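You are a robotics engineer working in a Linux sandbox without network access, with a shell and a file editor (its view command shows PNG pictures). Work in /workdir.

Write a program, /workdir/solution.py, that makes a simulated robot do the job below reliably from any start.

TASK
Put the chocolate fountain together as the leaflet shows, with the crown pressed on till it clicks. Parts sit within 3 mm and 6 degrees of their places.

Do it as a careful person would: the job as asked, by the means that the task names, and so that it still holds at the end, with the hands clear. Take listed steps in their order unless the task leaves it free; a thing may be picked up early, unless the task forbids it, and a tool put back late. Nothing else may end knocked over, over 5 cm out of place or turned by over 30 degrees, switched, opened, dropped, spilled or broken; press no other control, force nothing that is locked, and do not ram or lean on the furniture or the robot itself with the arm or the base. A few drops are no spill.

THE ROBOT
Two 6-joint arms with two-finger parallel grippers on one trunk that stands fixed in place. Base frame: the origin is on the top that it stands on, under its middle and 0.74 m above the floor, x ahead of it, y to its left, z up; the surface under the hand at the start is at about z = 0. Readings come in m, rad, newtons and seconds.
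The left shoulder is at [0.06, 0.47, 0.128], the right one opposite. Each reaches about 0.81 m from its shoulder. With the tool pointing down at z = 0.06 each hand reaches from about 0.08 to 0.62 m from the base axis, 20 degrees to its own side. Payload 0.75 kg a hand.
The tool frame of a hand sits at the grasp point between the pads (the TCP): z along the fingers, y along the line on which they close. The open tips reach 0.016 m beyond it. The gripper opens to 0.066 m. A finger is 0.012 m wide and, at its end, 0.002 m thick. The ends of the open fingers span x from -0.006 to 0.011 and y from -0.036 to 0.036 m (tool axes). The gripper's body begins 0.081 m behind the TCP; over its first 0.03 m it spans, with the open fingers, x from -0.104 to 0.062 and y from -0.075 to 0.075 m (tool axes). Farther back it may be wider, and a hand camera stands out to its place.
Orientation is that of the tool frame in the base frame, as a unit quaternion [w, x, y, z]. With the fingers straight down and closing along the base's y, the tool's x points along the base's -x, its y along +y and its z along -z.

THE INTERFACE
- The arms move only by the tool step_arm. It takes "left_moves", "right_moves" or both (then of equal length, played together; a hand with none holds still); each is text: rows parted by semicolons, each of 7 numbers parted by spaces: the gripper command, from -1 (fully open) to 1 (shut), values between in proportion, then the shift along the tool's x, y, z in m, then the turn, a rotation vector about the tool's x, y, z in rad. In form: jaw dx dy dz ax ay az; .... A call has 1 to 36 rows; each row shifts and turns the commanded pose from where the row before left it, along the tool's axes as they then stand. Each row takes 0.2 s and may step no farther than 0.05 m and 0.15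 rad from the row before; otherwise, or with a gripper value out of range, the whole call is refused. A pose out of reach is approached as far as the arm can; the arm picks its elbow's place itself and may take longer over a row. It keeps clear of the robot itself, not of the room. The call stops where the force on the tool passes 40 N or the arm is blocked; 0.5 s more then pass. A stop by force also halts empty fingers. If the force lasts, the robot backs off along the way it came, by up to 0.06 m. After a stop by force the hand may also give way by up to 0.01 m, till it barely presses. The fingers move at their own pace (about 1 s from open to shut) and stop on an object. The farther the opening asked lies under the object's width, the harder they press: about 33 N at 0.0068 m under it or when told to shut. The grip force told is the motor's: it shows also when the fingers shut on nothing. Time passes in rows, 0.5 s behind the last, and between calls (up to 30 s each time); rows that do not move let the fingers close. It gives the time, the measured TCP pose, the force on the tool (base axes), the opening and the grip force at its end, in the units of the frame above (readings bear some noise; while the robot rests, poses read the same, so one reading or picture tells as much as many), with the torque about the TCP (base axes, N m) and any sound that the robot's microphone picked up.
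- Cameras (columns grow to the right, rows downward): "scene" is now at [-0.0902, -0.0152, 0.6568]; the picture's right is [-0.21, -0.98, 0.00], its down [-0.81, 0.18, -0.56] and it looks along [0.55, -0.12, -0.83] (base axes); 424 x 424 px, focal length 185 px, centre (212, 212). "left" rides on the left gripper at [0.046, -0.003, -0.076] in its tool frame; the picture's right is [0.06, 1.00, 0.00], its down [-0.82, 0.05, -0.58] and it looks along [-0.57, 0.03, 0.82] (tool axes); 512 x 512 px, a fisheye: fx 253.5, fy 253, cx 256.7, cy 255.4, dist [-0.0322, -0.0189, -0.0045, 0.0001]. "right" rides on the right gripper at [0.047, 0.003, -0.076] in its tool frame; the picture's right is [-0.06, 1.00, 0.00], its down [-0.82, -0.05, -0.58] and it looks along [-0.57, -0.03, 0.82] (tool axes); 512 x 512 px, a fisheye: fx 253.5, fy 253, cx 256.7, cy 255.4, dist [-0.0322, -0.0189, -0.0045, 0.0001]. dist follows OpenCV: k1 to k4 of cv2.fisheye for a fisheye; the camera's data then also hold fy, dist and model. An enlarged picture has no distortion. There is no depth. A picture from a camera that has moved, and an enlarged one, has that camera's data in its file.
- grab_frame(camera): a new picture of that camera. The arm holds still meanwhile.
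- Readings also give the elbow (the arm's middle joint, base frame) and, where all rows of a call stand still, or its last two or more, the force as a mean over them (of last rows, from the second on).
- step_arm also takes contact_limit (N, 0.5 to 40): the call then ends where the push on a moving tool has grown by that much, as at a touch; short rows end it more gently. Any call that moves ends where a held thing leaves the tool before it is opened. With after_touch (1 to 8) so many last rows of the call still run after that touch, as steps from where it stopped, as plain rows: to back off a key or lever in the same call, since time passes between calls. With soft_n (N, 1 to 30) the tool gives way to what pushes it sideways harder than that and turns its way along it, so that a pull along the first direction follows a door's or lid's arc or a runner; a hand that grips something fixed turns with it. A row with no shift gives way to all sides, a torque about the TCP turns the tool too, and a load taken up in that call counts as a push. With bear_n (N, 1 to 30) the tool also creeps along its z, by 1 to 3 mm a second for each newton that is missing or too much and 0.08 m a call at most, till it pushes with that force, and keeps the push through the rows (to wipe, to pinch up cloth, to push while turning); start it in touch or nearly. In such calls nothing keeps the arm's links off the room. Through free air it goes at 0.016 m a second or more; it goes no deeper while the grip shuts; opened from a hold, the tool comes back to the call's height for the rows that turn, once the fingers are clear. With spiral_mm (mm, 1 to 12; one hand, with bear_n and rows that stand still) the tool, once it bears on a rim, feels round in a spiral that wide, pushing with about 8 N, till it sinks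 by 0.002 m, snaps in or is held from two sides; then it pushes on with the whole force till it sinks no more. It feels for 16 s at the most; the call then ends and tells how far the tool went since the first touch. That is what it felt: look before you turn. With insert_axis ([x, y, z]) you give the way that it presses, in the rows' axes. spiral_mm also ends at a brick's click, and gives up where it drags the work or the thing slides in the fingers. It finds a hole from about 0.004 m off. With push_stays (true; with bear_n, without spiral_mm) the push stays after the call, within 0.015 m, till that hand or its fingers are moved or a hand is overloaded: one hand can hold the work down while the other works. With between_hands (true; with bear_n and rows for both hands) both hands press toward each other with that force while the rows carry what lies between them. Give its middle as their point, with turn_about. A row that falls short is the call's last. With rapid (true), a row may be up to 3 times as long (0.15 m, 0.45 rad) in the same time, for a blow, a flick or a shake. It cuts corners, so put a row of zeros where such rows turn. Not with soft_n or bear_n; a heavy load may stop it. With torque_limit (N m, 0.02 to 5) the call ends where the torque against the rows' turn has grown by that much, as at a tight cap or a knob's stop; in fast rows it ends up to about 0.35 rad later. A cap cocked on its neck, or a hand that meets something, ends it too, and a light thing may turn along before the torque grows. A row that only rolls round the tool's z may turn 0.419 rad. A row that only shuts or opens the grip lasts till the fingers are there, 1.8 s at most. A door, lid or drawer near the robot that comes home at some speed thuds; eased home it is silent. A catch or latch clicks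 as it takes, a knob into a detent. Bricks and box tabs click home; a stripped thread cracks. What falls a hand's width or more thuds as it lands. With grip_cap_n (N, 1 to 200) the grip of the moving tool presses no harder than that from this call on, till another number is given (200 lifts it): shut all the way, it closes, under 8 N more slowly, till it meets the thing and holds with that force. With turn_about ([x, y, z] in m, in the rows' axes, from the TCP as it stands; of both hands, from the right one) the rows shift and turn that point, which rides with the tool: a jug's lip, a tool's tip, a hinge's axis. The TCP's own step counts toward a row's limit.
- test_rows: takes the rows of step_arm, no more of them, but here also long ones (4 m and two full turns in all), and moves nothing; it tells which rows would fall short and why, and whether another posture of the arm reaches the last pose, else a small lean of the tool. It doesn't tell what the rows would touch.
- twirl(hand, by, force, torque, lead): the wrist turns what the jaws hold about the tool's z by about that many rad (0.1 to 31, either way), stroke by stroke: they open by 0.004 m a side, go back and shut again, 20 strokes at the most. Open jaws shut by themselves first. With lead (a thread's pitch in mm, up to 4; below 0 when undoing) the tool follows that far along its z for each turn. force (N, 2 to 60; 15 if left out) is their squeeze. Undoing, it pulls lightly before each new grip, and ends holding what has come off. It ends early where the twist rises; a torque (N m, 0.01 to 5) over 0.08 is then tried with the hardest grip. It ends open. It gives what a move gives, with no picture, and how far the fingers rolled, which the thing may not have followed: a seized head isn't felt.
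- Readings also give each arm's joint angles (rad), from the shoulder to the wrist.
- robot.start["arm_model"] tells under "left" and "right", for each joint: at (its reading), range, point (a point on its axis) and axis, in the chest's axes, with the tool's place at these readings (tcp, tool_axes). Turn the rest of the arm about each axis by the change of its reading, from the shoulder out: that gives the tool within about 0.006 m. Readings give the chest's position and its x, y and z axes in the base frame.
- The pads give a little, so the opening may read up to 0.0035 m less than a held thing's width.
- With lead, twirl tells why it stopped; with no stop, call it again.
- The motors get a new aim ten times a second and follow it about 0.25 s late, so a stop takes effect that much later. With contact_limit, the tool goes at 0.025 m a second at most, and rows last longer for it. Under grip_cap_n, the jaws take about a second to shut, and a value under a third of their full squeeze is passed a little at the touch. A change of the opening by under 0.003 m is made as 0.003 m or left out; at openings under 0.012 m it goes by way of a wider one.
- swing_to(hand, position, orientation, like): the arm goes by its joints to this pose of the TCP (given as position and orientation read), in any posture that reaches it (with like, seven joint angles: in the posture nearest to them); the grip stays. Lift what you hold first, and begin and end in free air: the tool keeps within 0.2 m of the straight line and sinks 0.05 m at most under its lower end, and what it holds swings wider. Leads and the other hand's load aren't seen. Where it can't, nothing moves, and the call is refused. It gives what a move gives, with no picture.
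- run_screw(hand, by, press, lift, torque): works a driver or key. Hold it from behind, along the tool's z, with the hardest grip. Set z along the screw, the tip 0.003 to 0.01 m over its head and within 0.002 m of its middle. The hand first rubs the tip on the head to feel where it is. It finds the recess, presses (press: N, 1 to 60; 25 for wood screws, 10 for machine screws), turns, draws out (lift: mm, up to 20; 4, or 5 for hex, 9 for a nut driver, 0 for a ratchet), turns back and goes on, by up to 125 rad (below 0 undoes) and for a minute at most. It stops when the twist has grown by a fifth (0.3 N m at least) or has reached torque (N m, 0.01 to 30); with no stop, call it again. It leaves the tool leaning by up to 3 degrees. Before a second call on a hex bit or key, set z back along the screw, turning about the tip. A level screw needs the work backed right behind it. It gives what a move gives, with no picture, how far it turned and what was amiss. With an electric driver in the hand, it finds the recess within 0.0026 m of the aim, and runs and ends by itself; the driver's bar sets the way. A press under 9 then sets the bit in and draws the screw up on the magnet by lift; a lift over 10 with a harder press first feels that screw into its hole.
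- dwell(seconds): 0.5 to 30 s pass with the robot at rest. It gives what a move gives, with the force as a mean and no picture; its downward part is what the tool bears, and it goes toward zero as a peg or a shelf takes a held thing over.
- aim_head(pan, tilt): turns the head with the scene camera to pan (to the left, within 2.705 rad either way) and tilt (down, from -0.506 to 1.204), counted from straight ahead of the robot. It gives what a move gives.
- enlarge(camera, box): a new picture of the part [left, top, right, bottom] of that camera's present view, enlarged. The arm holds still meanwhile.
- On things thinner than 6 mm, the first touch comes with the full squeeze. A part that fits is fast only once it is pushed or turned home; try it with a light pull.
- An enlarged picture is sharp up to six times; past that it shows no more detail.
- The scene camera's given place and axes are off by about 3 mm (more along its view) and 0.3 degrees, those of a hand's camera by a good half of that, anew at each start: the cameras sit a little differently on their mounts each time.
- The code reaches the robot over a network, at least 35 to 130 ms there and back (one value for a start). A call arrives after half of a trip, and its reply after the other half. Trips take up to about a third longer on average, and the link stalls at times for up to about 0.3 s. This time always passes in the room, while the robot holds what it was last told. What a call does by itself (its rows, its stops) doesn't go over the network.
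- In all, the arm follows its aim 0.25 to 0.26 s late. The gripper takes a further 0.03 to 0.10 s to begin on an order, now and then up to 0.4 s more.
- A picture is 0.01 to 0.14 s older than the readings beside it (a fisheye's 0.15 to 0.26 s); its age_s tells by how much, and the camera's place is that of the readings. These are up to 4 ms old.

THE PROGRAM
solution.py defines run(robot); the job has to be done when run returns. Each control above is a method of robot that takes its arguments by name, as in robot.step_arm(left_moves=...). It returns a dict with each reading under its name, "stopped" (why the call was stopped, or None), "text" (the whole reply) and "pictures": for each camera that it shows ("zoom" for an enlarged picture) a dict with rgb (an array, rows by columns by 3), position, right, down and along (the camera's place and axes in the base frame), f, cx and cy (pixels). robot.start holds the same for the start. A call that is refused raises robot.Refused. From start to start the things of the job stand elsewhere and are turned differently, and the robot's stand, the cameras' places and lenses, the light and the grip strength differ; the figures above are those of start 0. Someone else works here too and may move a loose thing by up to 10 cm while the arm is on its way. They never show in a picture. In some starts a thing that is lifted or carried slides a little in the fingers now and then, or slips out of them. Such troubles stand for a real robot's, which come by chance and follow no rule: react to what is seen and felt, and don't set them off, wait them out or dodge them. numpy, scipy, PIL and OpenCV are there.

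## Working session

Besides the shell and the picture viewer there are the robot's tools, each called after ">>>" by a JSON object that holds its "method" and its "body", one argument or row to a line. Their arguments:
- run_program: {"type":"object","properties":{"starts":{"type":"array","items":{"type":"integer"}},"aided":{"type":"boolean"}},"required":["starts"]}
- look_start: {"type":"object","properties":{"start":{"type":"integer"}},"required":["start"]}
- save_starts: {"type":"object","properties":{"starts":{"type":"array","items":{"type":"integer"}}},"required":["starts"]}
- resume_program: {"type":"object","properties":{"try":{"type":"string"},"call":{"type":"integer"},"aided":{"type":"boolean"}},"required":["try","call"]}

Start 0 reads:
time_s: 0.0
left_position: [0.2847, 0.0479, 0.2655]
left_orientation: [-0.006, 0.003, 1.0, 0.011]
left_ft_force: [0.1, -0.8, 0.0]
left_torque: [0.0, 0.0, 0.01]
left_finger_gap: 0.066
left_grip_force: 0.0
left_joint angles: [1.082, 0.531, 0.0, 0.67, 0.002, 1.965, 1.073]
left_elbow: [0.1549, 0.2911, 0.3571]
right_position: [0.349, -0.2295, 0.2396]
right_orientation: [-0.009, -0.002, 1.0, -0.006]
right_ft_force: [-0.1, 0.0, 0.1]
right_torque: [0.03, -0.03, -0.03]
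right_finger_gap: 0.066
right_grip_force: 0.1
right_joint angles: [0.693, 0.072, 0.0, 1.445, 0.002, 1.646, 0.689]
right_elbow: [0.1217, -0.4179, 0.4229]
chest position: [0.0, 0.0, 0.128]
chest axes: [[1.0, 0.0, 0.0], [0.0, 1.0, 0.0], [0.0, 0.0, 1.0]]
head pan, tilt: [-0.215, 0.972]
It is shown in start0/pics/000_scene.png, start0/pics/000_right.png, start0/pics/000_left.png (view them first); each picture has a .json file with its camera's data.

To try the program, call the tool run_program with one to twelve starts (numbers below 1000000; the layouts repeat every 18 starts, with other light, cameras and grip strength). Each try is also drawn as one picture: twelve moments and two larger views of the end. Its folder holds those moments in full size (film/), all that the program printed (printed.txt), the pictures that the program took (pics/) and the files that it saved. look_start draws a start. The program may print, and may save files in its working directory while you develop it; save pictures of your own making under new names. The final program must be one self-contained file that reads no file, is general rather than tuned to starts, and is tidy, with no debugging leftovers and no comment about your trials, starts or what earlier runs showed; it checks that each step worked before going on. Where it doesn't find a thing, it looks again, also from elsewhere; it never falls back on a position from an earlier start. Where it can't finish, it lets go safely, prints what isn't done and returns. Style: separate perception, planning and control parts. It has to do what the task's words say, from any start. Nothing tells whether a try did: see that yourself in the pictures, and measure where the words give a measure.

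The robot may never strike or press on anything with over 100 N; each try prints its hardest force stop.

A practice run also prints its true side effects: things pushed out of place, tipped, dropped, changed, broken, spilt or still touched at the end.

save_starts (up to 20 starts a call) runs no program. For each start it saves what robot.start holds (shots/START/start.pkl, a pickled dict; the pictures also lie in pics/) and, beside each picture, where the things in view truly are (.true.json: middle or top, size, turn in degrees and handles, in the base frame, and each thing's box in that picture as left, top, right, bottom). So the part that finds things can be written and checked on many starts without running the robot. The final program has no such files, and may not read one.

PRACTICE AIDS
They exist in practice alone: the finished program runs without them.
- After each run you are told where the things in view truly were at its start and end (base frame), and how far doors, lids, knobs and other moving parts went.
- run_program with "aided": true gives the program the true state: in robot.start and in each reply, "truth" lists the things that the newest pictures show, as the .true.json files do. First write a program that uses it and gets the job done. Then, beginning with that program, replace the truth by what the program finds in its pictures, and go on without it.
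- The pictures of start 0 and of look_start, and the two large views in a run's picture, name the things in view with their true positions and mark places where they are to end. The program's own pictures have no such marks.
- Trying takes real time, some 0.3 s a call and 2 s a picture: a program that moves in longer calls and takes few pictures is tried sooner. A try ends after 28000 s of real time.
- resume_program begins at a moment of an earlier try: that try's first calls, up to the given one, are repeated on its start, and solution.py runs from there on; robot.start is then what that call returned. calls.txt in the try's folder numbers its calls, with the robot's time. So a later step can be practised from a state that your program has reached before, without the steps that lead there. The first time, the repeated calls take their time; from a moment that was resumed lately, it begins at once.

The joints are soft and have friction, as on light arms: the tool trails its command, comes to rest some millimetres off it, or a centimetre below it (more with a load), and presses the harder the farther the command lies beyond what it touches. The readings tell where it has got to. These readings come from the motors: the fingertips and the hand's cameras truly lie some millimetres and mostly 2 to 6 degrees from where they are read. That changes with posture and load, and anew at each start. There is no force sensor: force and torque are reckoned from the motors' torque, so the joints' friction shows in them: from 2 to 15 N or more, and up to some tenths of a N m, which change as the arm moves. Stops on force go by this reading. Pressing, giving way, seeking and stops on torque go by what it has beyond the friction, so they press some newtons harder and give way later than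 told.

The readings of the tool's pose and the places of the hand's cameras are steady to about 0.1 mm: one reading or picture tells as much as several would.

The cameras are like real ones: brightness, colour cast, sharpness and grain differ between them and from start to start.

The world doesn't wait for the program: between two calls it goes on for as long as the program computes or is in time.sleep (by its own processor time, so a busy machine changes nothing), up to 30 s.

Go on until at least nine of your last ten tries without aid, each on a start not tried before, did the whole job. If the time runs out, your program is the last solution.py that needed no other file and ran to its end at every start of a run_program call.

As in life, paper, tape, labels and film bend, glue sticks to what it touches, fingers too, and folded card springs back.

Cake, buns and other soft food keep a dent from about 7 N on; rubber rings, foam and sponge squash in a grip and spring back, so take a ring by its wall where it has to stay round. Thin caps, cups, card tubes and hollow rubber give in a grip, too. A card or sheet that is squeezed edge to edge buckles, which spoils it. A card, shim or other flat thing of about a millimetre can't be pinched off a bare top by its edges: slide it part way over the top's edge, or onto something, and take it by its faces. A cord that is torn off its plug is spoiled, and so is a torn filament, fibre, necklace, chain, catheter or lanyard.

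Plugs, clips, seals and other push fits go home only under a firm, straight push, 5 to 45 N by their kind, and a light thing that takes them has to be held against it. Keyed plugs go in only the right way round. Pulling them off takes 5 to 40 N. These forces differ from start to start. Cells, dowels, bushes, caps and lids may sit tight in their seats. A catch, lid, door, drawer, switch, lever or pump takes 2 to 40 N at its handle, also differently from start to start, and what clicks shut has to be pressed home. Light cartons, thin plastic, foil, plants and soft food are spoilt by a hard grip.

```bash
cd /workdir; ls -laR . | head -50; cat start0/pics/*.json; nproc; free -g; python3 -V; python3 -c "import cv2, scipy, numpy; print(cv2.__version__, scipy.__version__, numpy.__version__)"
```

```text
.:
total 16
drwxr-xr-x  4 agent agent 4096 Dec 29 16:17 .
drwxr-xr-x 22 root  root  4096 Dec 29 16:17 ..
drwxr-xr-x  2 agent agent 4096 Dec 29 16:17 pics
drwxr-xr-x  3 agent agent 4096 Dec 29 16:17 start0

./pics:
total 8
drwxr-xr-x 2 agent agent 4096 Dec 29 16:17 .
drwxr-xr-x 4 agent agent 4096 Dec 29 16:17 ..

./start0:
total 12
drwxr-xr-x 3 agent agent 4096 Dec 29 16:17 .
drwxr-xr-x 4 agent agent 4096 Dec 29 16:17 ..
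drwxr-xr-x 2 agent agent 4096 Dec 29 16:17 pics

./start0/pics:
total 1008
drwxr-xr-x 2 agent agent   4096 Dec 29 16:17 .
drwxr-xr-x 3 agent agent   4096 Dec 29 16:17 ..
-rw-r--r-- 1 agent agent    275 Jan  1  1970 000_left.json
-rw-r--r-- 1 agent agent 361337 Jan  1  1970 000_left.png
-rw-r--r-- 1 agent agent    278 Jan  1  1970 000_right.json
-rw-r--r-- 1 agent agent 358349 Jan  1  1970 000_right.png
-rw-r--r-- 1 agent agent    197 Jan  1  1970 000_scene.json
-rw-r--r-- 1 agent agent 284181 Jan  1  1970 000_scene.png
{"position": [0.2393, 0.0438, 0.343], "right": [-0.0534, 0.9983, 0.0207], "down": [0.8237, 0.0323, 0.5661], "along": [0.5644, 0.0473, -0.8241], "f": 253.5, "cx": 256.7, "cy": 255.4, "fy": 253.0, "dist": [-0.0322, -0.0189, -0.0045, 0.0001], "model": "fisheye", "age_s": 0.179}{"position": [0.3043, -0.2261, 0.3159], "right": [0.0553, 0.9984, -0.0138], "down": [0.8268, -0.038, 0.5612], "along": [0.5598, -0.0424, -0.8276], "f": 253.5, "cx": 256.7, "cy": 255.4, "fy": 253.0, "dist": [-0.0322, -0.0189, -0.0045, 0.0001], "model": "fisheye", "age_s": 0.199}{"position": [-0.0902, -0.0152, 0.6568], "right": [-0.213, -0.9771, 0.0], "down": [-0.8072, 0.176, -0.5635], "along": [0.5506, -0.12, -0.8261], "f": 184.8, "cx": 212.0, "cy": 212.0, "age_s": 0.031}2
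               total        used        free      shared  buff/cache   available
Mem:               3           0           3           0           0           3
Swap:              0           0           0
Python 3.13.15
4.12.0 1.16.1 2.3.5
```

View /workdir/start0/pics/000_scene.png

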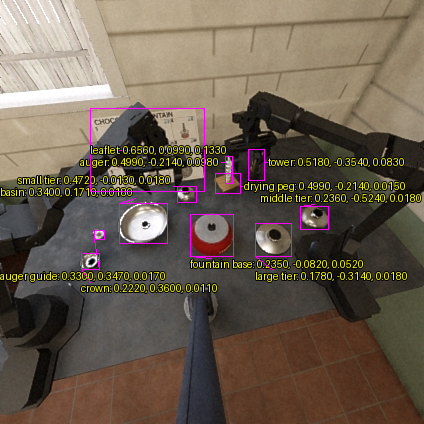

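View /workdir/start0/pics/000_right.png

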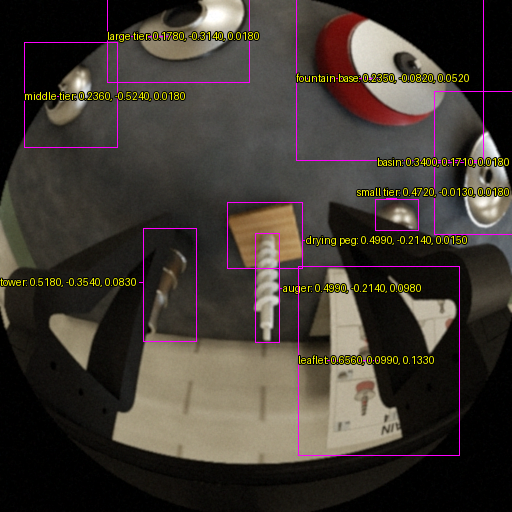

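View /workdir/start0/pics/000_left.png

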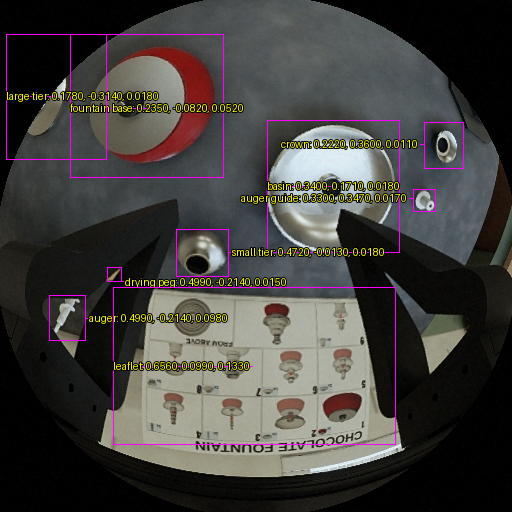

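>>> {"method": "save_starts", "body": {
  "starts": [0,1,2,3,4,5,6,7,8,9,10,11,12,13,14,15,16,17]
}}

```text
shots/0: start.pkl, pics/000_scene.true.json, pics/000_right.true.json, pics/000_left.true.json
shots/1: start.pkl, pics/000_scene.true.json, pics/000_right.true.json, pics/000_left.true.json
shots/2: start.pkl, pics/000_scene.true.json, pics/000_right.true.json, pics/000_left.true.json
shots/3: start.pkl, pics/000_scene.true.json, pics/000_right.true.json, pics/000_left.true.json
shots/4: start.pkl, pics/000_scene.true.json, pics/000_right.true.json, pics/000_left.true.json
shots/5: start.pkl, pics/000_scene.true.json, pics/000_right.true.json, pics/000_left.true.json
shots/6: start.pkl, pics/000_scene.true.json, pics/000_right.true.json, pics/000_left.true.json
shots/7: start.pkl, pics/000_scene.true.json, pics/000_right.true.json, pics/000_left.true.json
shots/8: start.pkl, pics/000_scene.true.json, pics/000_right.true.json, pics/000_left.true.json
shots/9: start.pkl, pics/000_scene.true.json, pics/000_right.true.json, pics/000_left.true.json
shots/10: start.pkl, pics/000_scene.true.json, pics/000_right.true.json, pics/000_left.true.json
shots/11: start.pkl, pics/000_scene.true.json, pics/000_right.true.json, pics/000_left.true.json
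shots/12: start.pkl, pics/000_scene.true.json, pics/000_right.true.json, pics/000_left.true.json
shots/13: start.pkl, pics/000_scene.true.json, pics/000_right.true.json, pics/000_left.true.json
shots/14: start.pkl, pics/000_scene.true.json, pics/000_right.true.json, pics/000_left.true.json
shots/15: start.pkl, pics/000_scene.true.json, pics/000_right.true.json, pics/000_left.true.json
shots/16: start.pkl, pics/000_scene.true.json, pics/000_right.true.json, pics/000_left.true.json
shots/17: start.pkl, pics/000_scene.true.json, pics/000_right.true.json, pics/000_left.true.json
```

>>> {"method": "look_start", "body": {
  "start": 1
}}

```text
time_s: 0.0
left_position: [0.3442, 0.0759, 0.2381]
left_orientation: [-0.006, 0.004, 1.0, 0.01]
left_ft_force: [0.4, 0.0, -0.2]
left_torque: [-0.04, -0.02, -0.02]
left_finger_gap: 0.0659
left_grip_force: 0.0
left_joint angles: [0.946, 0.522, 0.0, 0.782, 0.0, 1.861, 0.935]
left_elbow: [0.1771, 0.3071, 0.3591]
right_position: [0.3042, -0.18, 0.2395]
right_orientation: [-0.006, -0.004, 1.0, -0.008]
right_ft_force: [-0.2, -1.0, 0.1]
right_torque: [0.02, 0.0, 0.0]
right_finger_gap: 0.0659
right_grip_force: 0.0
right_joint angles: [0.871, 0.08, 0.0, 1.435, 0.0, 1.648, 0.864]
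right_elbow: [0.1139, -0.406, 0.4222]
chest position: [0.0001, -0.0002, 0.1279]
chest axes: [[1.0, 0.0004, 0.0], [-0.0004, 1.0, 0.0], [0.0, 0.0, 1.0]]
head pan, tilt: [-0.183, 0.986]
pictures: runs/002_start1/pics/000_scene.png, runs/002_start1/pics/000_right.png, runs/002_start1/pics/000_left.png
```

```bash
cd /workdir; python3 -c "
import json,pickle
print(json.dumps(json.load(open('shots/0/pics/000_scene.true.json')),indent=None))
s=pickle.load(open('shots/0/start.pkl','rb'))
for k,v in s.items():
    if k=='pictures':
        for c,p in v.items(): print(c,{a:(b if a!='rgb' else b.shape) for a,b in p.items()})
    else: print(k,repr(v))
"; ls shots/0/pics
```

```text
{"time_s": 0.0, "things": [{"name": "fountain base", "centre": [0.235, -0.082, 0.052], "size": [0.168, 0.168, 0.103], "yaw": -52.0, "tilt": 0, "foot_top_z": [0.0, 0.103], "box": [190, 214, 233, 256]}, {"name": "basin", "centre": [0.34, 0.171, 0.018], "size": [0.184, 0.184, 0.035], "yaw": 90.0, "tilt": 0, "foot_top_z": [0.0, 0.035], "box": [119, 203, 167, 243]}, {"name": "auger", "centre": [0.499, -0.214, 0.098], "size": [0.026, 0.026, 0.168], "yaw": -74.0, "tilt": 0, "foot_top_z": [0.014, 0.182], "box": [225, 156, 232, 183]}, {"name": "tower", "centre": [0.518, -0.354, 0.083], "size": [0.053, 0.053, 0.166], "yaw": 179.0, "tilt": 0, "foot_top_z": [0.0, 0.166], "box": [248, 149, 264, 180]}, {"name": "large tier", "centre": [0.178, -0.314, 0.018], "size": [0.14, 0.14, 0.035], "yaw": 174.0, "tilt": 0, "foot_top_z": [0.0, 0.035], "box": [255, 223, 291, 256]}, {"name": "middle tier", "centre": [0.236, -0.524, 0.018], "size": [0.112, 0.112, 0.035], "yaw": 119.0, "tilt": 0, "foot_top_z": [0.0, 0.035], "box": [300, 206, 328, 229]}, {"name": "small tier", "centre": [0.472, -0.013, 0.018], "size": [0.086, 0.086,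 0.035], "yaw": 168.0, "tilt": 0, "foot_top_z": [0.0, 0.035], "box": [177, 186, 196, 202]}, {"name": "auger guide", "centre": [0.33, 0.347, 0.017], "size": [0.034, 0.032, 0.034], "yaw": -110.0, "tilt": 0, "foot_top_z": [0.0, 0.034], "box": [94, 230, 104, 239]}, {"name": "crown", "centre": [0.222, 0.36, 0.011], "size": [0.056, 0.056, 0.022], "yaw": -11.0, "tilt": 0, "foot_top_z": [0.0, 0.022], "box": [81, 253, 99, 269]}, {"name": "drying peg", "centre": [0.499, -0.214, 0.015], "size": [0.09, 0.09, 0.029], "yaw": -74.0, "tilt": 0, "foot_top_z": [0.0, 0.029], "box": [215, 173, 240, 193]}, {"name": "leaflet", "centre": [0.656, 0.099, 0.133], "size": [0.42, 0.193, 0.265], "yaw": -90.0, "tilt": 0, "foot_top_z": [0.0, 0.265], "box": [90, 108, 204, 191]}]}
stopped None
text 'time_s: 0.0\nleft_position: [0.2847, 0.0479, 0.2655]\nleft_orientation: [-0.006, 0.003, 1.0, 0.011]\nleft_ft_force: [0.1, -0.8, 0.0]\nleft_torque: [0.0, 0.0, 0.01]\nleft_finger_gap: 0.066\nleft_grip_force: 0.0\nleft_joint angles: [1.082, 0.531, 0.0, 0.67, 0.002, 1.965, 1.073]\nleft_elbow: [0.1549, 0.2911, 0.3571]\nright_position: [0.349, -0.2295, 0.2396]\nright_orientation: [-0.009, -0.002, 1.0, -0.006]\nright_ft_force: [-0.1, 0.0, 0.1]\nright_torque: [0.03, -0.03, -0.03]\nright_finger_gap: 0.066\nright_grip_force: 0.1\nright_joint angles: [0.693, 0.072, 0.0, 1.445, 0.002, 1.646, 0.689]\nright_elbow: [0.1217, -0.4179, 0.4229]\nchest position: [0.0, 0.0, 0.128]\nchest axes: [[1.0, 0.0, 0.0], [0.0, 1.0, 0.0], [0.0, 0.0, 1.0]]\nhead pan, tilt: [-0.215, 0.972]'
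time_s 0.0
left_position [0.2847, 0.0479, 0.2655]
left_orientation [-0.006, 0.003, 1.0, 0.011]
left_ft_force [0.1, -0.8, 0.0]
left_torque [0.0, 0.0, 0.01]
left_finger_gap 0.066
left_grip_force 0.0
left_joint angles [1.082, 0.531, 0.0, 0.67, 0.002, 1.965, 1.073]
left_elbow [0.1549, 0.2911, 0.3571]
right_position [0.349, -0.2295, 0.2396]
right_orientation [-0.009, -0.002, 1.0, -0.006]
right_ft_force [-0.1, 0.0, 0.1]
right_torque [0.03, -0.03, -0.03]
right_finger_gap 0.066
right_grip_force 0.1
right_joint angles [0.693, 0.072, 0.0, 1.445, 0.002, 1.646, 0.689]
right_elbow [0.1217, -0.4179, 0.4229]
chest position [0.0, 0.0, 0.128]
chest axes [[1.0, 0.0, 0.0], [0.0, 1.0, 0.0], [0.0, 0.0, 1.0]]
head pan, tilt [-0.215, 0.972]
scene {'position': array([-0.0902, -0.0152,  0.6568]), 'right': array([-0.213 , -0.9771,  0.    ]), 'down': array([-0.8072,  0.176 , -0.5635]), 'along': array([ 0.5506, -0.12  , -0.8261]), 'f': 184.8, 'cx': 212.0, 'cy': 212.0, 'age_s': 0.031, 'rgb': (424, 424, 3)}
right {'position': array([ 0.3043, -0.2261,  0.3159]), 'right': array([ 0.0553,  0.9984, -0.0138]), 'down': array([ 0.8268, -0.038 ,  0.5612]), 'along': array([ 0.5598, -0.0424, -0.8276]), 'f': 253.5, 'cx': 256.7, 'cy': 255.4, 'fy': 253.0, 'dist': array([-0.0322, -0.0189, -0.0045,  0.0001]), 'model': 'fisheye', 'age_s': 0.199, 'rgb': (512, 512, 3)}
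left {'position': array([0.2393, 0.0438, 0.343 ]), 'right': array([-0.0534,  0.9983,  0.0207]), 'down': array([0.8237, 0.0323, 0.5661]), 'along': array([ 0.5644,  0.0473, -0.8241]), 'f': 253.5, 'cx': 256.7, 'cy': 255.4, 'fy': 253.0, 'dist': array([-0.0322, -0.0189, -0.0045,  0.0001]), 'model': 'fisheye', 'age_s': 0.179, 'rgb': (512, 512, 3)}
arm_model {'left': {'at': [1.08123, 0.52988, 0.0, 0.6709, 0.0014, 1.96437, 1.07338], 'range': [[-3.05433, 3.05433], [-1.81514, 1.22173], [0.0, 0.0], [0.03491, 3.10669], [-3.05433, 3.05433], [-1.8326, 2.19911], [-3.05433, 3.05433]], 'point': [[0.06, 0.47, -0.048], [0.06, 0.47, 0.0], [0.06, 0.47, 0.0], [0.1555, 0.2908, 0.2288], [0.2431, 0.1263, 0.3011], [0.287, 0.044, 0.3373], [0.2857, 0.0461, 0.2326]], 'axis': [[0.0, 0.0, -1.0], [0.8826, 0.4702, 0.0], [0.0, 0.0, 0.0], [0.8826, 0.4702, 0.0], [-0.4384, 0.8228, -0.3617], [0.8828, 0.4697, -0.0013], [0.0122, -0.0202, 0.9997]], 'slides': [False, False, False, False, False, False, False], 'tcp': [0.2846, 0.048, 0.1376], 'tool_axes': [[-0.9999, 0.0075, 0.0116], [0.0077, 0.9998, 0.0201], [-0.0114, 0.0202, -0.9997]]}, 'right': {'at': [0.69359, 0.07138, 0.0, 1.44496, 0.0014, 1.64672, 0.68958], 'range': [[-3.05433, 3.05433], [-1.81514, 1.22173], [0.0, 0.0], [0.03491, 3.10669], [-3.05433, 3.05433], [-1.8326, 2.19911], [-3.05433, 3.05433]], 'point': [[0.06, -0.47, -0.048], [0.06, -0.47, 0.0], [0.06, -0.47, 0.0], [0.1221, -0.4183, 0.295], [0.2757, -0.2907, 0.3059], [0.3525, -0.2268, 0.3113], [0.3506, -0.2281, 0.2066]], 'axis': [[0.0, 0.0, 1.0], [-0.6394, 0.7689, 0.0], [0.0, 0.0, 0.0], [-0.6394, 0.7689, 0.0], [0.7678, 0.6384, 0.0544], [-0.6394, 0.7689, 0.0014], [-0.0173, -0.0126, -0.9998]], 'slides': [False, False, False, False, False, False, False], 'tcp': [0.3491, -0.2293, 0.1116], 'tool_axes': [[-0.9999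, -0.0033, 0.0166], [-0.0035, 0.9999, -0.0126], [-0.0165, -0.0126, -0.9998]]}}
000_left.json
000_left.png
000_left.true.json
000_right.json
000_right.png
000_right.true.json
000_scene.json
000_scene.png
000_scene.true.json
```

View /workdir/runs/002_start1/pics/000_scene.png

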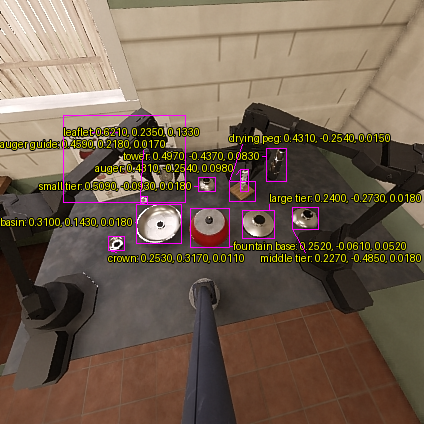

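```bash
cd /workdir; cat > tab.py <<'E'
import json,pickle,numpy as np
import collections
A=collections.defaultdict(list)
for s in range(18):
    T={}
    for c in ['scene','left','right']:
        for t in json.load(open(f'shots/{s}/pics/000_{c}.true.json'))['things']: T[t['name']]=t
    for n,t in T.items(): A[n].append((s,t))
for n,l in A.items():
    print(n, set(tuple(t['size']) for s,t in l))
    print('  '+' '.join(f"{s}:({t['centre'][0]:.3f},{t['centre'][1]:.3f},{t['yaw']:.0f})" for s,t in l))
E
python3 tab.py
python3 -c "
from PIL import Image
W=Image.new('RGB',(424*4,424*3))
for i in range(12):
    W.paste(Image.open(f'shots/{i}/pics/000_scene.png'),((i%4)*424,(i//4)*424))
W.save('pics/all.png')"
```

```text
fountain base {(0.168, 0.168, 0.103)}
  0:(0.235,-0.082,-52) 1:(0.252,-0.061,-180) 2:(0.207,-0.016,97) 3:(0.223,0.040,-95) 4:(0.310,0.091,-91) 5:(0.260,-0.096,96) 6:(0.209,-0.041,-90) 7:(0.296,-0.085,87) 8:(0.215,-0.056,-95) 9:(0.259,-0.037,-85) 10:(0.296,-0.088,-86) 11:(0.299,-0.087,119) 12:(0.166,-0.011,94) 13:(0.314,-0.126,-95) 14:(0.298,-0.095,-83) 15:(0.246,0.109,7) 16:(0.288,-0.041,-108) 17:(0.189,-0.051,78)
basin {(0.184, 0.184, 0.035)}
  0:(0.340,0.171,90) 1:(0.310,0.143,-92) 2:(0.196,0.264,-160) 3:(0.147,0.286,107) 4:(0.296,0.319,175) 5:(0.285,0.112,-92) 6:(0.125,0.227,-127) 7:(0.230,0.149,-72) 8:(0.172,0.152,175) 9:(0.223,0.221,-98) 10:(0.284,0.129,-1) 11:(0.291,0.149,-97) 12:(0.120,0.205,-93) 13:(0.256,0.094,-83) 14:(0.205,0.141,83) 15:(0.304,0.342,16) 16:(0.270,0.183,87) 17:(0.093,0.251,25)
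auger {(0.026, 0.026, 0.168)}
  0:(0.499,-0.214,-74) 1:(0.431,-0.254,-61) 2:(0.468,-0.128,-94) 3:(0.403,-0.094,-91) 4:(0.550,-0.009,-111) 5:(0.542,-0.240,-88) 6:(0.438,-0.201,-77) 7:(0.433,-0.264,-84) 8:(0.301,-0.215,-82) 9:(0.374,-0.214,-121) 10:(0.490,-0.233,-68) 11:(0.484,-0.209,-75) 12:(0.393,-0.132,-113) 13:(0.523,-0.242,-106) 14:(0.492,-0.221,-99) 15:(0.498,-0.079,-111) 16:(0.524,-0.207,-88) 17:(0.468,-0.190,-52)
tower {(0.053, 0.053, 0.166)}
  0:(0.518,-0.354,179) 1:(0.497,-0.437,45) 2:(0.340,-0.296,-124) 3:(0.423,-0.231,-144) 4:(0.372,-0.064,170) 5:(0.445,-0.115,70) 6:(0.447,-0.313,138) 7:(0.316,-0.574,20) 8:(0.382,-0.091,-7) 9:(0.329,-0.327,-180) 10:(0.575,-0.364,-97) 11:(0.509,-0.034,-17) 12:(0.310,-0.252,-157) 13:(0.503,-0.404,80) 14:(0.603,-0.256,-160) 15:(0.460,-0.262,176) 16:(0.544,-0.102,107) 17:(0.601,-0.204,-99)
large tier {(0.14, 0.14, 0.035)}
  0:(0.178,-0.314,174) 1:(0.240,-0.273,-20) 2:(0.198,-0.218,-94) 3:(0.147,-0.186,-128) 4:(0.183,-0.142,-161) 5:(0.210,-0.324,168) 6:(0.269,-0.237,-90) 7:(0.216,-0.347,-116) 8:(0.078,-0.243,81) 9:(0.120,-0.261,114) 10:(0.274,-0.303,-122) 11:(0.273,-0.307,-78) 12:(0.076,-0.210,-100) 13:(0.359,-0.339,77) 14:(0.237,-0.302,-63) 15:(0.195,-0.157,-89) 16:(0.369,-0.283,-86) 17:(0.290,-0.287,-92)
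middle tier {(0.112, 0.112, 0.035)}
  0:(0.236,-0.524,119) 1:(0.227,-0.485,167) 2:(0.426,-0.451,51) 3:(0.313,-0.391,150) 4:(0.214,-0.358,-127) 5:(0.483,-0.388,18) 6:(0.305,-0.432,-57) 7:(0.595,-0.369,-96) 8:(0.548,-0.309,155) 9:(0.385,-0.452,88) 10:(0.449,-0.555,-113) 11:(0.477,-0.489,-123) 12:(0.494,-0.362,72) 13:(0.338,-0.548,-66) 14:(0.402,-0.506,-112) 15:(0.209,-0.362,125) 16:(0.379,-0.459,59) 17:(0.358,-0.506,37)
small tier {(0.086, 0.086, 0.035)}
  0:(0.472,-0.013,168) 1:(0.509,-0.093,-115) 2:(0.381,-0.004,-99) 3:(0.367,0.230,18) 4:(0.473,0.273,156) 5:(0.454,0.015,12) 6:(0.393,-0.022,-159) 7:(0.487,-0.072,108) 8:(0.371,0.010,0) 9:(0.412,-0.004,88) 10:(0.498,-0.040,9) 11:(0.491,0.131,88) 12:(0.342,0.128,19) 13:(0.442,0.070,2) 14:(0.435,0.185,-114) 15:(0.414,0.074,-167) 16:(0.475,0.078,-156) 17:(0.412,-0.006,52)
auger guide {(0.034, 0.032, 0.034)}
  0:(0.330,0.347,-110) 1:(0.459,0.218,-176) 2:(0.263,0.466,106) 3:(0.430,0.435,166) 4:(0.308,0.517,-91) 5:(0.370,0.284,-43) 6:(0.355,0.437,-164) 7:(0.299,0.347,106) 8:(0.323,0.219,44) 9:(0.321,0.416,142) 10:(0.510,0.241,56) 11:(0.288,0.321,-8) 12:(0.282,0.314,84) 13:(0.446,0.182,-111) 14:(0.380,0.362,-85) 15:(0.478,0.315,-145) 16:(0.465,0.322,149) 17:(0.305,0.288,-74)
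crown {(0.056, 0.056, 0.022)}
  0:(0.222,0.360,-11) 1:(0.253,0.317,-39) 2:(0.393,0.225,119) 3:(0.333,0.370,-159) 4:(0.456,0.541,-165) 5:(0.481,0.188,116) 6:(0.314,0.228,-174) 7:(0.395,0.362,66) 8:(0.187,0.321,-122) 9:(0.395,0.323,-62) 10:(0.317,0.350,23) 11:(0.366,0.322,142) 12:(0.264,0.444,-101) 13:(0.221,0.334,-151) 14:(0.250,0.395,-105) 15:(0.415,0.173,97) 16:(0.196,0.338,70) 17:(0.427,0.265,-90)
drying peg {(0.09, 0.09, 0.029)}
  0:(0.499,-0.214,-74) 1:(0.431,-0.254,-61) 2:(0.468,-0.128,-94) 3:(0.403,-0.094,-91) 4:(0.550,-0.009,-111) 5:(0.542,-0.240,-88) 6:(0.438,-0.201,-77) 7:(0.433,-0.264,-84) 8:(0.301,-0.215,-82) 9:(0.374,-0.214,-121) 10:(0.490,-0.233,-68) 11:(0.484,-0.209,-75) 12:(0.393,-0.132,-113) 13:(0.523,-0.242,-106) 14:(0.492,-0.221,-99) 15:(0.498,-0.079,-111) 16:(0.524,-0.207,-88) 17:(0.468,-0.190,-52)
leaflet {(0.42, 0.193, 0.265)}
  0:(0.656,0.099,-90) 1:(0.621,0.235,-81) 2:(0.579,0.235,-91) 3:(0.570,0.320,-90) 4:(0.668,0.363,-89) 5:(0.670,0.170,-90) 6:(0.612,0.247,-89) 8:(0.520,0.288,-96) 9:(0.605,0.201,-88) 10:(0.670,0.170,-90) 11:(0.663,0.204,-88) 12:(0.535,0.293,-91) 13:(0.670,0.120,-90) 14:(0.664,0.117,-90) 15:(0.620,0.320,-90) 16:(0.661,0.226,-89) 17:(0.618,0.226,-89)
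```

View /workdir/pics/all.png

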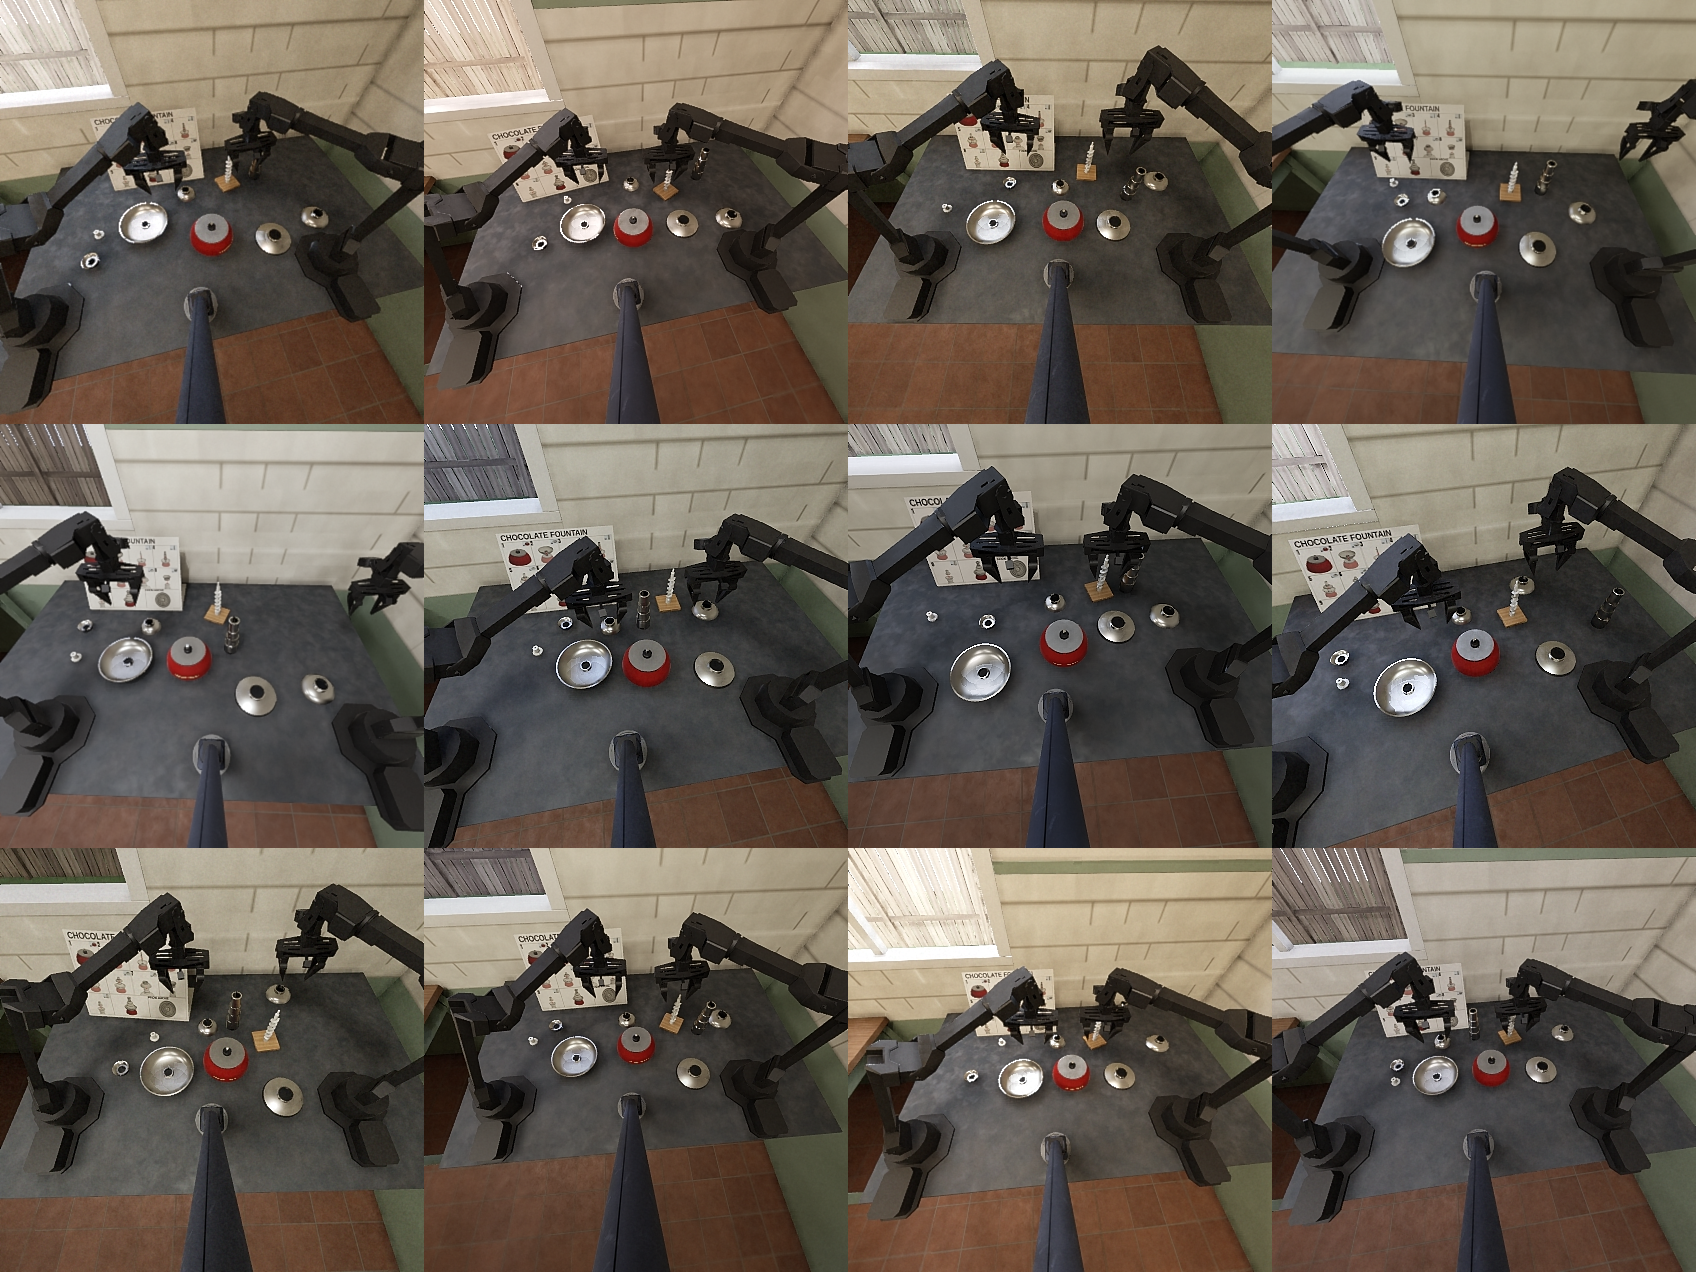

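```bash
cd /workdir; cat > solution.py <<'E'
import numpy as np, pickle
from PIL import Image
from scipy.spatial.transform import Rotation as Ro
def R_of(q): return Ro.from_quat([q[1],q[2],q[3],q[0]]).as_matrix()
def run(robot):
    print([m for m in dir(robot) if not m.startswith('_')])
    r=robot.enlarge(camera='left',box=[130,280,400,460]); print(r['text']); print(r.keys())
    print({k:v for k,v in r['pictures']['zoom'].items() if k!='rgb'}, r['pictures']['zoom']['rgb'].shape)
    r=robot.enlarge(camera='left',box=[255,345,395,440])
    r=robot.enlarge(camera='left',box=[140,345,280,440])
    r=robot.enlarge(camera='left',box=[140,285,280,385])
    r=robot.enlarge(camera='left',box=[250,285,390,385])
    r=robot.enlarge(camera='left',box=[260,110,400,250])
    r=robot.enlarge(camera='left',box=[80,30,220,170])
    r=robot.enlarge(camera='left',box=[400,120,490,210])
    r=robot.enlarge(camera='right',box=[200,200,340,340])
    r=robot.enlarge(camera='right',box=[110,225,230,345])
    r=robot.step_arm(left_moves='-1 0 0.04 0 0 0 0;-1 0 0.04 0 0 0 0;-1 0 0.04 0 0 0 0',right_moves='-1 0 -0.04 0 0 0 0;-1 0 -0.04 0 0 0 0;-1 0 -0.04 0 0 0 0'); print(r['text']); print(r.keys(), r['pictures'].keys())
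    r=robot.step_arm(left_moves='-1 0 0 0 0 0 0'); print(r['text']); print(r['pictures'].keys())
    r=robot.step_arm(left_moves='-1 0 0 0 0 0 0'); print(r['text'])
    r=robot.dwell(seconds=1); print(r['text'])
    r=robot.test_rows(left_moves='-1 -0.5 0 0 0 0 0'); print(r)
    for b in ([115,190,185,260],[180,200,250,270],[245,205,315,275],[205,140,275,210],[70,215,140,285]):
        r=robot.enlarge(camera='scene',box=b)
    print({k:v for k,v in r['pictures']['zoom'].items() if k!='rgb'}, r['pictures']['zoom']['rgb'].shape, r['text'])
E
```

```text
(no output)
```

>>> {"method": "run_program", "body": {
  "starts": [0],
  "aided": true
}}

```text
start 0: the program ran to its end; ended at 5 s after 20 calls; force stops 0; side effects: none; picture: runs/003_start0/film.png
truly, at the start (base frame, m): fountain base middle [0.235, -0.082, 0.052], turned -52.0 degrees; basin middle [0.34, 0.171, 0.018], turned 90.0 degrees; auger middle [0.499, -0.214, 0.098], turned -74.0 degrees; tower middle [0.518, -0.354, 0.083], turned 179.0 degrees; large tier middle [0.178, -0.314, 0.018], turned 174.0 degrees; middle tier middle [0.236, -0.524, 0.018], turned 119.0 degrees; small tier middle [0.472, -0.013, 0.018], turned 168.0 degrees; auger guide middle [0.33, 0.347, 0.017], turned -110.0 degrees; crown middle [0.222, 0.36, 0.011], turned -11.0 degrees; drying peg middle [0.499, -0.214, 0.015], turned -74.0 degrees; leaflet middle [0.656, 0.099, 0.133], turned -90.0 degrees
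truly, at the end (base frame, m): fountain base middle [0.235, -0.082, 0.052], turned -52.0 degrees; basin middle [0.34, 0.171, 0.018], turned 90.0 degrees; auger middle [0.499, -0.214, 0.098], turned -74.0 degrees; tower middle [0.518, -0.354, 0.083], turned 179.0 degrees; large tier middle [0.178, -0.314, 0.018], turned 174.0 degrees; middle tier middle [0.236, -0.524, 0.018], turned 119.0 degrees; small tier middle [0.472, -0.013, 0.018], turned 168.0 degrees; auger guide middle [0.33, 0.347, 0.017], turned -110.0 degrees; crown middle [0.222, 0.36, 0.011], turned -11.0 degrees; drying peg middle [0.499, -0.214, 0.015], turned -74.0 degrees; leaflet middle [0.656, 0.099, 0.133], turned -90.0 degrees
]
right_finger_gap: 0.066
right_grip_force: 0.0
right_joint angles: [0.4, -0.134, 0.0, 1.689, 0.0, 1.609, 0.393]
right_elbow: [0.077, -0.463, 0.433]
chest position: [0.0, 0.0, 0.128]
chest axes: [[1.0, 0.0, 0.0], [0.0, 1.0, 0.0], [0.0, 0.0, 1.0]]
head pan, tilt: [-0.215, 0.972]
{'stopped': None, 'text': 'left hand would fall short: row 1 (row 1: joint 5 at its end (1 is at the shoulder); short by 0.33 m and 0.0 rad; no clear posture reaches the last pose from here)', 'left hand would fall short': 'row 1 (row 1: joint 5 at its end (1 is at the shoulder); short by 0.33 m and 0.0 rad; no clear posture reaches the last pose from here)', 'truth': [{'name': 'fountain base', 'centre': [0.235, -0.082, 0.052], 'size': [0.168, 0.168, 0.103], 'yaw': -52.0, 'tilt': 0, 'foot_top_z': [0.0, 0.103]}, {'name': 'basin', 'centre': [0.34, 0.171, 0.018], 'size': [0.184, 0.184, 0.035], 'yaw': 90.0, 'tilt': 0, 'foot_top_z': [0.0, 0.035]}, {'name': 'auger', 'centre': [0.499, -0.214, 0.098], 'size': [0.026, 0.026, 0.168], 'yaw': -74.0, 'tilt': 0, 'foot_top_z': [0.014, 0.182]}, {'name': 'tower', 'centre':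 [0.518, -0.354, 0.083], 'size': [0.053, 0.053, 0.166], 'yaw': 179.0, 'tilt': 0, 'foot_top_z': [0.0, 0.166]}, {'name': 'large tier', 'centre': [0.178, -0.314, 0.018], 'size': [0.14, 0.14, 0.035], 'yaw': 174.0, 'tilt': 0, 'foot_top_z': [0.0, 0.035]}, {'name': 'middle tier', 'centre': [0.236, -0.524, 0.018], 'size': [0.112, 0.112, 0.035], 'yaw': 119.0, 'tilt': 0, 'foot_top_z': [0.0, 0.035]}, {'name': 'small tier', 'centre': [0.472, -0.013, 0.018], 'size': [0.086, 0.086, 0.035], 'yaw': 168.0, 'tilt': 0, 'foot_top_z': [0.0, 0.035]}, {'name': 'auger guide', 'centre': [0.33, 0.347, 0.017], 'size': [0.034, 0.032, 0.034], 'yaw': -110.0, 'tilt': 0, 'foot_top_z': [0.0, 0.034]}, {'name': 'crown', 'centre': [0.222, 0.36, 0.011], 'size': [0.056, 0.056, 0.022], 'yaw': -11.0, 'tilt': 0, 'foot_top_z': [0.0, 0.022]}, {'name': 'drying peg', 'centre': [0.499, -0.214, 0.015], 'size': [0.09, 0.09, 0.029], 'yaw': -74.0, 'tilt': 0, 'foot_top_z': [0.0, 0.029]}, {'name': 'leaflet', 'centre': [0.656, 0.099, 0.133], 'size': [0.42, 0.193, 0.265], 'yaw': -90.0, 'tilt': 0, 'foot_top_z': [0.0, 0.265]}], 'pictures': {}}
{'position': array([-0.0902, -0.0152,  0.6568]), 'right': array([-0.213 , -0.9771,  0.    ]), 'down': array([-0.8072,  0.176 , -0.5635]), 'along': array([ 0.5506, -0.12  , -0.8261]), 'f': 1119.1, 'cx': 860.1, 'cy': -18.2, 'age_s': 0.026} (424, 424, 3) 6.06 times; it has an f, cx and cy of its own
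```

```bash
cd /workdir; ls runs/003_start0 runs/003_start0/*/; cat runs/003_start0/calls.txt | cut -c1-200; cut -c1-600 runs/003_start0/printed.txt | head -120
```

```text
runs/003_start0:
calls.txt
film
film.png
pics
printed.txt
solution.py

runs/003_start0/film/:
00_0s.png
01_0s.png
02_0s.png
03_5s.png
04_5s.png
05_5s.png
06_5s.png
07_5s.png
08_5s.png
09_5s.png
10_5s.png
11_5s.png

runs/003_start0/pics/:
000_left.json
000_left.png
000_right.json
000_right.png
000_scene.json
000_scene.png
001_zoom.json
001_zoom.png
002_zoom.json
002_zoom.png
003_zoom.json
003_zoom.png
004_zoom.json
004_zoom.png
005_zoom.json
005_zoom.png
006_zoom.json
006_zoom.png
007_zoom.json
007_zoom.png
008_zoom.json
008_zoom.png
009_zoom.json
009_zoom.png
010_zoom.json
010_zoom.png
016_zoom.json
016_zoom.png
017_zoom.json
017_zoom.png
019_zoom.json
019_zoom.png
020_zoom.json
020_zoom.png
021_zoom.json
021_zoom.png
1 0.1 s enlarge
2 0.1 s enlarge
3 0.2 s enlarge
4 0.2 s enlarge
5 0.3 s enlarge
6 0.4 s enlarge
7 0.4 s enlarge
8 0.5 s enlarge
9 0.6 s enlarge
10 0.6 s enlarge
11 1.8 s step_arm
12 2.5 s step_arm
13 3.3 s step_arm
14 4.8 s dwell
15 4.9 s test_rows
16 5.0 s enlarge
17 5.0 s enlarge
18 5.1 s enlarge
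19 5.1 s enlarge
20 5.2 s enlarge
['Refused', 'start']
1.09 times; it has an f, cx and cy of its own
dict_keys(['stopped', 'text', '1.09 times; it has an f, cx and cy of its own', 'truth', 'pictures'])
{'position': array([0.2393, 0.0438, 0.343 ]), 'right': array([-0.0534,  0.9983,  0.0207]), 'down': array([0.8237, 0.0323, 0.5661]), 'along': array([ 0.5644,  0.0473, -0.8241]), 'f': 277.5, 'cx': 231.0, 'cy': 41.3, 'age_s': 0.206} (512, 512, 3)
time_s: 1.8
left_position: [0.285, 0.1643, 0.2665]
left_orientation: [-0.007, 0.002, 1.0, 0.01]
left_ft_force: [4.5, -8.1, 4.1]
left_torque: [0.0, 0.03, 0.12]
left_finger_gap: 0.066
left_grip_force: 0.0
left_joint angles: [0.935, 0.096, 0.0, 1.323, 0.0, 1.747, 0.93]
left_elbow: [0.112, 0.3991, 0.4209]
right_position: [0.3503, -0.3473, 0.2388]
right_orientation: [-0.009, -0.001, 1.0, -0.004]
right_ft_force: [5.9, 4.2, 2.6]
right_torque: [0.0, 0.07, -0.08]
right_finger_gap: 0.066
right_grip_force: 0.1
right_joint angles: [0.4, -0.133, 0.0, 1.686, 0.0, 1.609, 0.398]
right_elbow: [0.0779, -0.4621, 0.4328]
left joints allow a turn about the tool's z of: [3.84, -2.094]
right joints allow a turn about the tool's z of: [2.618, -3.316]
chest position: [0.0, 0.0, 0.128]
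chest axes: [[1.0, 0.0, 0.0], [0.0, 1.0, 0.0], [0.0, 0.0, 1.0]]
head pan, tilt: [-0.215, 0.972]
dict_keys(['stopped', 'text', 'time_s', 'left_position', 'left_orientation', 'left_ft_force', 'left_torque', 'left_finger_gap', 'left_grip_force', 'left_joint angles', 'left_elbow', 'right_position', 'right_orientation', 'right_ft_force', 'right_torque', 'right_finger_gap', 'right_grip_force', 'right_joint angles', 'right_elbow', "left joints allow a turn about the tool's z of", "right joints allow a turn about the tool's z of", 'chest position', 'chest axes', 'head pan, tilt', 'truth', 'pictures']) dict_keys([])
time_s: 2.5
left_position: [0.285, 0.1648, 0.2654]
left_orientation: [-0.008, 0.003, 1.0, 0.01]
left_ft_force: [4.3, -8.0, 4.5]
left_mean force: [4.84, -7.68, 4.2]
left_torque: [0.07, 0.05, 0.12]
left_finger_gap: 0.066
left_grip_force: 0.0
left_joint angles: [0.935, 0.094, 0.0, 1.33, 0.0, 1.744, 0.929]
left_elbow: [0.1121, 0.3998, 0.4211]
right_position: [0.35, -0.3476, 0.2388]
right_orientation: [-0.009, -0.003, 1.0, -0.005]
right_ft_force: [5.6, 3.3, 2.4]
right_mean force: [5.72, 3.51, 2.86]
right_torque: [0.01, 0.11, -0.07]
right_finger_gap: 0.066
right_grip_force: 0.0
right_joint angles: [0.4, -0.134, 0.0, 1.688, 0.0, 1.609, 0.393]
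right_elbow: [0.077, -0.463, 0.433]
left joints allow a turn about the tool's z of: [3.84, -2.094]
chest position: [0.0, 0.0, 0.128]
chest axes: [[1.0, 0.0, 0.0], [0.0, 1.0, 0.0], [0.0, 0.0, 1.0]]
head pan, tilt: [-0.215, 0.972]
dict_keys([])
time_s: 3.3
left_position: [0.285, 0.1649, 0.2654]
left_orientation: [-0.008, 0.003, 1.0, 0.01]
left_ft_force: [5.4, -7.5, 3.4]
left_mean force: [4.64, -7.43, 3.98]
left_torque: [0.03, 0.06, 0.08]
left_finger_gap: 0.066
left_grip_force: 0.0
left_joint angles: [0.935, 0.093, 0.0, 1.33, 0.0, 1.744, 0.929]
left_elbow: [0.1121, 0.3998, 0.4211]
right_position: [0.3499, -0.3477, 0.2388]
right_orientation: [-0.009, -0.003, 1.0, -0.005]
right_ft_force: [6.7, 3.4, 2.1]
right_mean force: [5.96, 3.7, 2.84]
right_torque: [0.01, 0.08, -0.04]
right_finger_gap: 0.066
right_grip_force: 0.0
right_joint angles: [0.4, -0.134, 0.0, 1.688, 0.0, 1.609, 0.393]
right_elbow: [0.077, -0.463, 0.433]
left joints allow a turn about the tool's z of: [3.84, -2.094]
chest position: [0.0, 0.0, 0.128]
chest axes: [[1.0, 0.0, 0.0], [0.0, 1.0, 0.0], [0.0, 0.0, 1.0]]
head pan, tilt: [-0.215, 0.972]
time_s: 4.8
left_position: [0.285, 0.1651, 0.2654]
left_orientation: [-0.008, 0.003, 1.0, 0.01]
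left_ft_force: [4.2, -7.3, 3.9]
left_mean force: [4.51, -7.14, 4.05]
left_torque: [0.05, 0.07, 0.11]
left_finger_gap: 0.066
left_grip_force: 0.1
left_joint angles: [0.935, 0.093, 0.0, 1.332, 0.0, 1.744, 0.929]
left_elbow: [0.1121, 0.3998, 0.4211]
right_position: [0.3498, -0.3478, 0.2387]
right_orientation: [-0.009, -0.003, 1.0, -0.005]
right_ft_force: [5.9, 2.4, 2.7]
right_mean force: [5.9, 3.38, 2.4]
right_torque: [-0.04, 0.09, -0.04]
right_finger_gap: 0.066
right_grip_force: 0.0
right_joint angles: [0.4, -0.134, 0.0, 1.689, 0.0, 1.609, 0.393]
right_elbow: [0.077, -0.463, 0.433]
chest position: [0.0, 0.0, 0.128]
chest axes: [[1.0, 0.0, 0.0], [0.0, 1.0, 0.0], [0.0, 0.0, 1.0]]
head pan, tilt: [-0.215, 0.972]
{'stopped': None, 'text': 'left hand would fall short: row 1 (row 1: joint 5 at its end (1 is at the shoulder); short by 0.33 m and 0.0 rad; no clear posture reaches the last pose from here)', 'left hand would fall short': 'row 1 (row 1: joint 5 at its end (1 is at the shoulder); short by 0.33 m and 0.0 rad; no clear posture reaches the last pose from here)', 'truth': [{'name': 'fountain base', 'centre': [0.235, -0.082, 0.052], 'size': [0.168, 0.168, 0.103], 'yaw': -52.0, 'tilt': 0, 'foot_top_z': [0.0, 0.103]}, {'name': 'basin', 'centre': [0.34, 0.171, 0.018], 'size': [0.184, 0.184, 0.035], 'y
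{'position': array([-0.0902, -0.0152,  0.6568]), 'right': array([-0.213 , -0.9771,  0.    ]), 'down': array([-0.8072,  0.176 , -0.5635]), 'along': array([ 0.5506, -0.12  , -0.8261]), 'f': 1119.1, 'cx': 860.1, 'cy': -18.2, 'age_s': 0.026} (424, 424, 3) 6.06 times; it has an f, cx and cy of its own
```

```bash
cd /workdir; cat > mont.py <<'E'
import sys
from PIL import Image
def mont(files,out,cols=3,size=None,rot=False):
    ims=[Image.open(f).convert('RGB') if isinstance(f,str) else f for f in files]
    if rot: ims=[i.rotate(180) for i in ims]
    if size: ims=[i.resize((size,int(size*i.height/i.width)),Image.LANCZOS) for i in ims]
    w=max(i.width for i in ims);h=max(i.height for i in ims)
    W=Image.new('RGB',(w*min(cols,len(ims)),h*((len(ims)+cols-1)//cols)))
    for k,i in enumerate(ims): W.paste(i,((k%cols)*w,(k//cols)*h))
    W.save(out)
if __name__=='__main__':
    mont(sys.argv[4:],sys.argv[1],int(sys.argv[2]),int(sys.argv[3]) or None)
E
python3 -c "
from mont import mont
p='runs/003_start0/pics/%03d_zoom.png'
mont([p%i for i in (2,3,5,4)],'pics/a.png',2,700,True)
mont([p%i for i in (6,7,8,9,10,16,17,19,20,21)],'pics/b.png',4,450)
"
```

```text
(no output)
```

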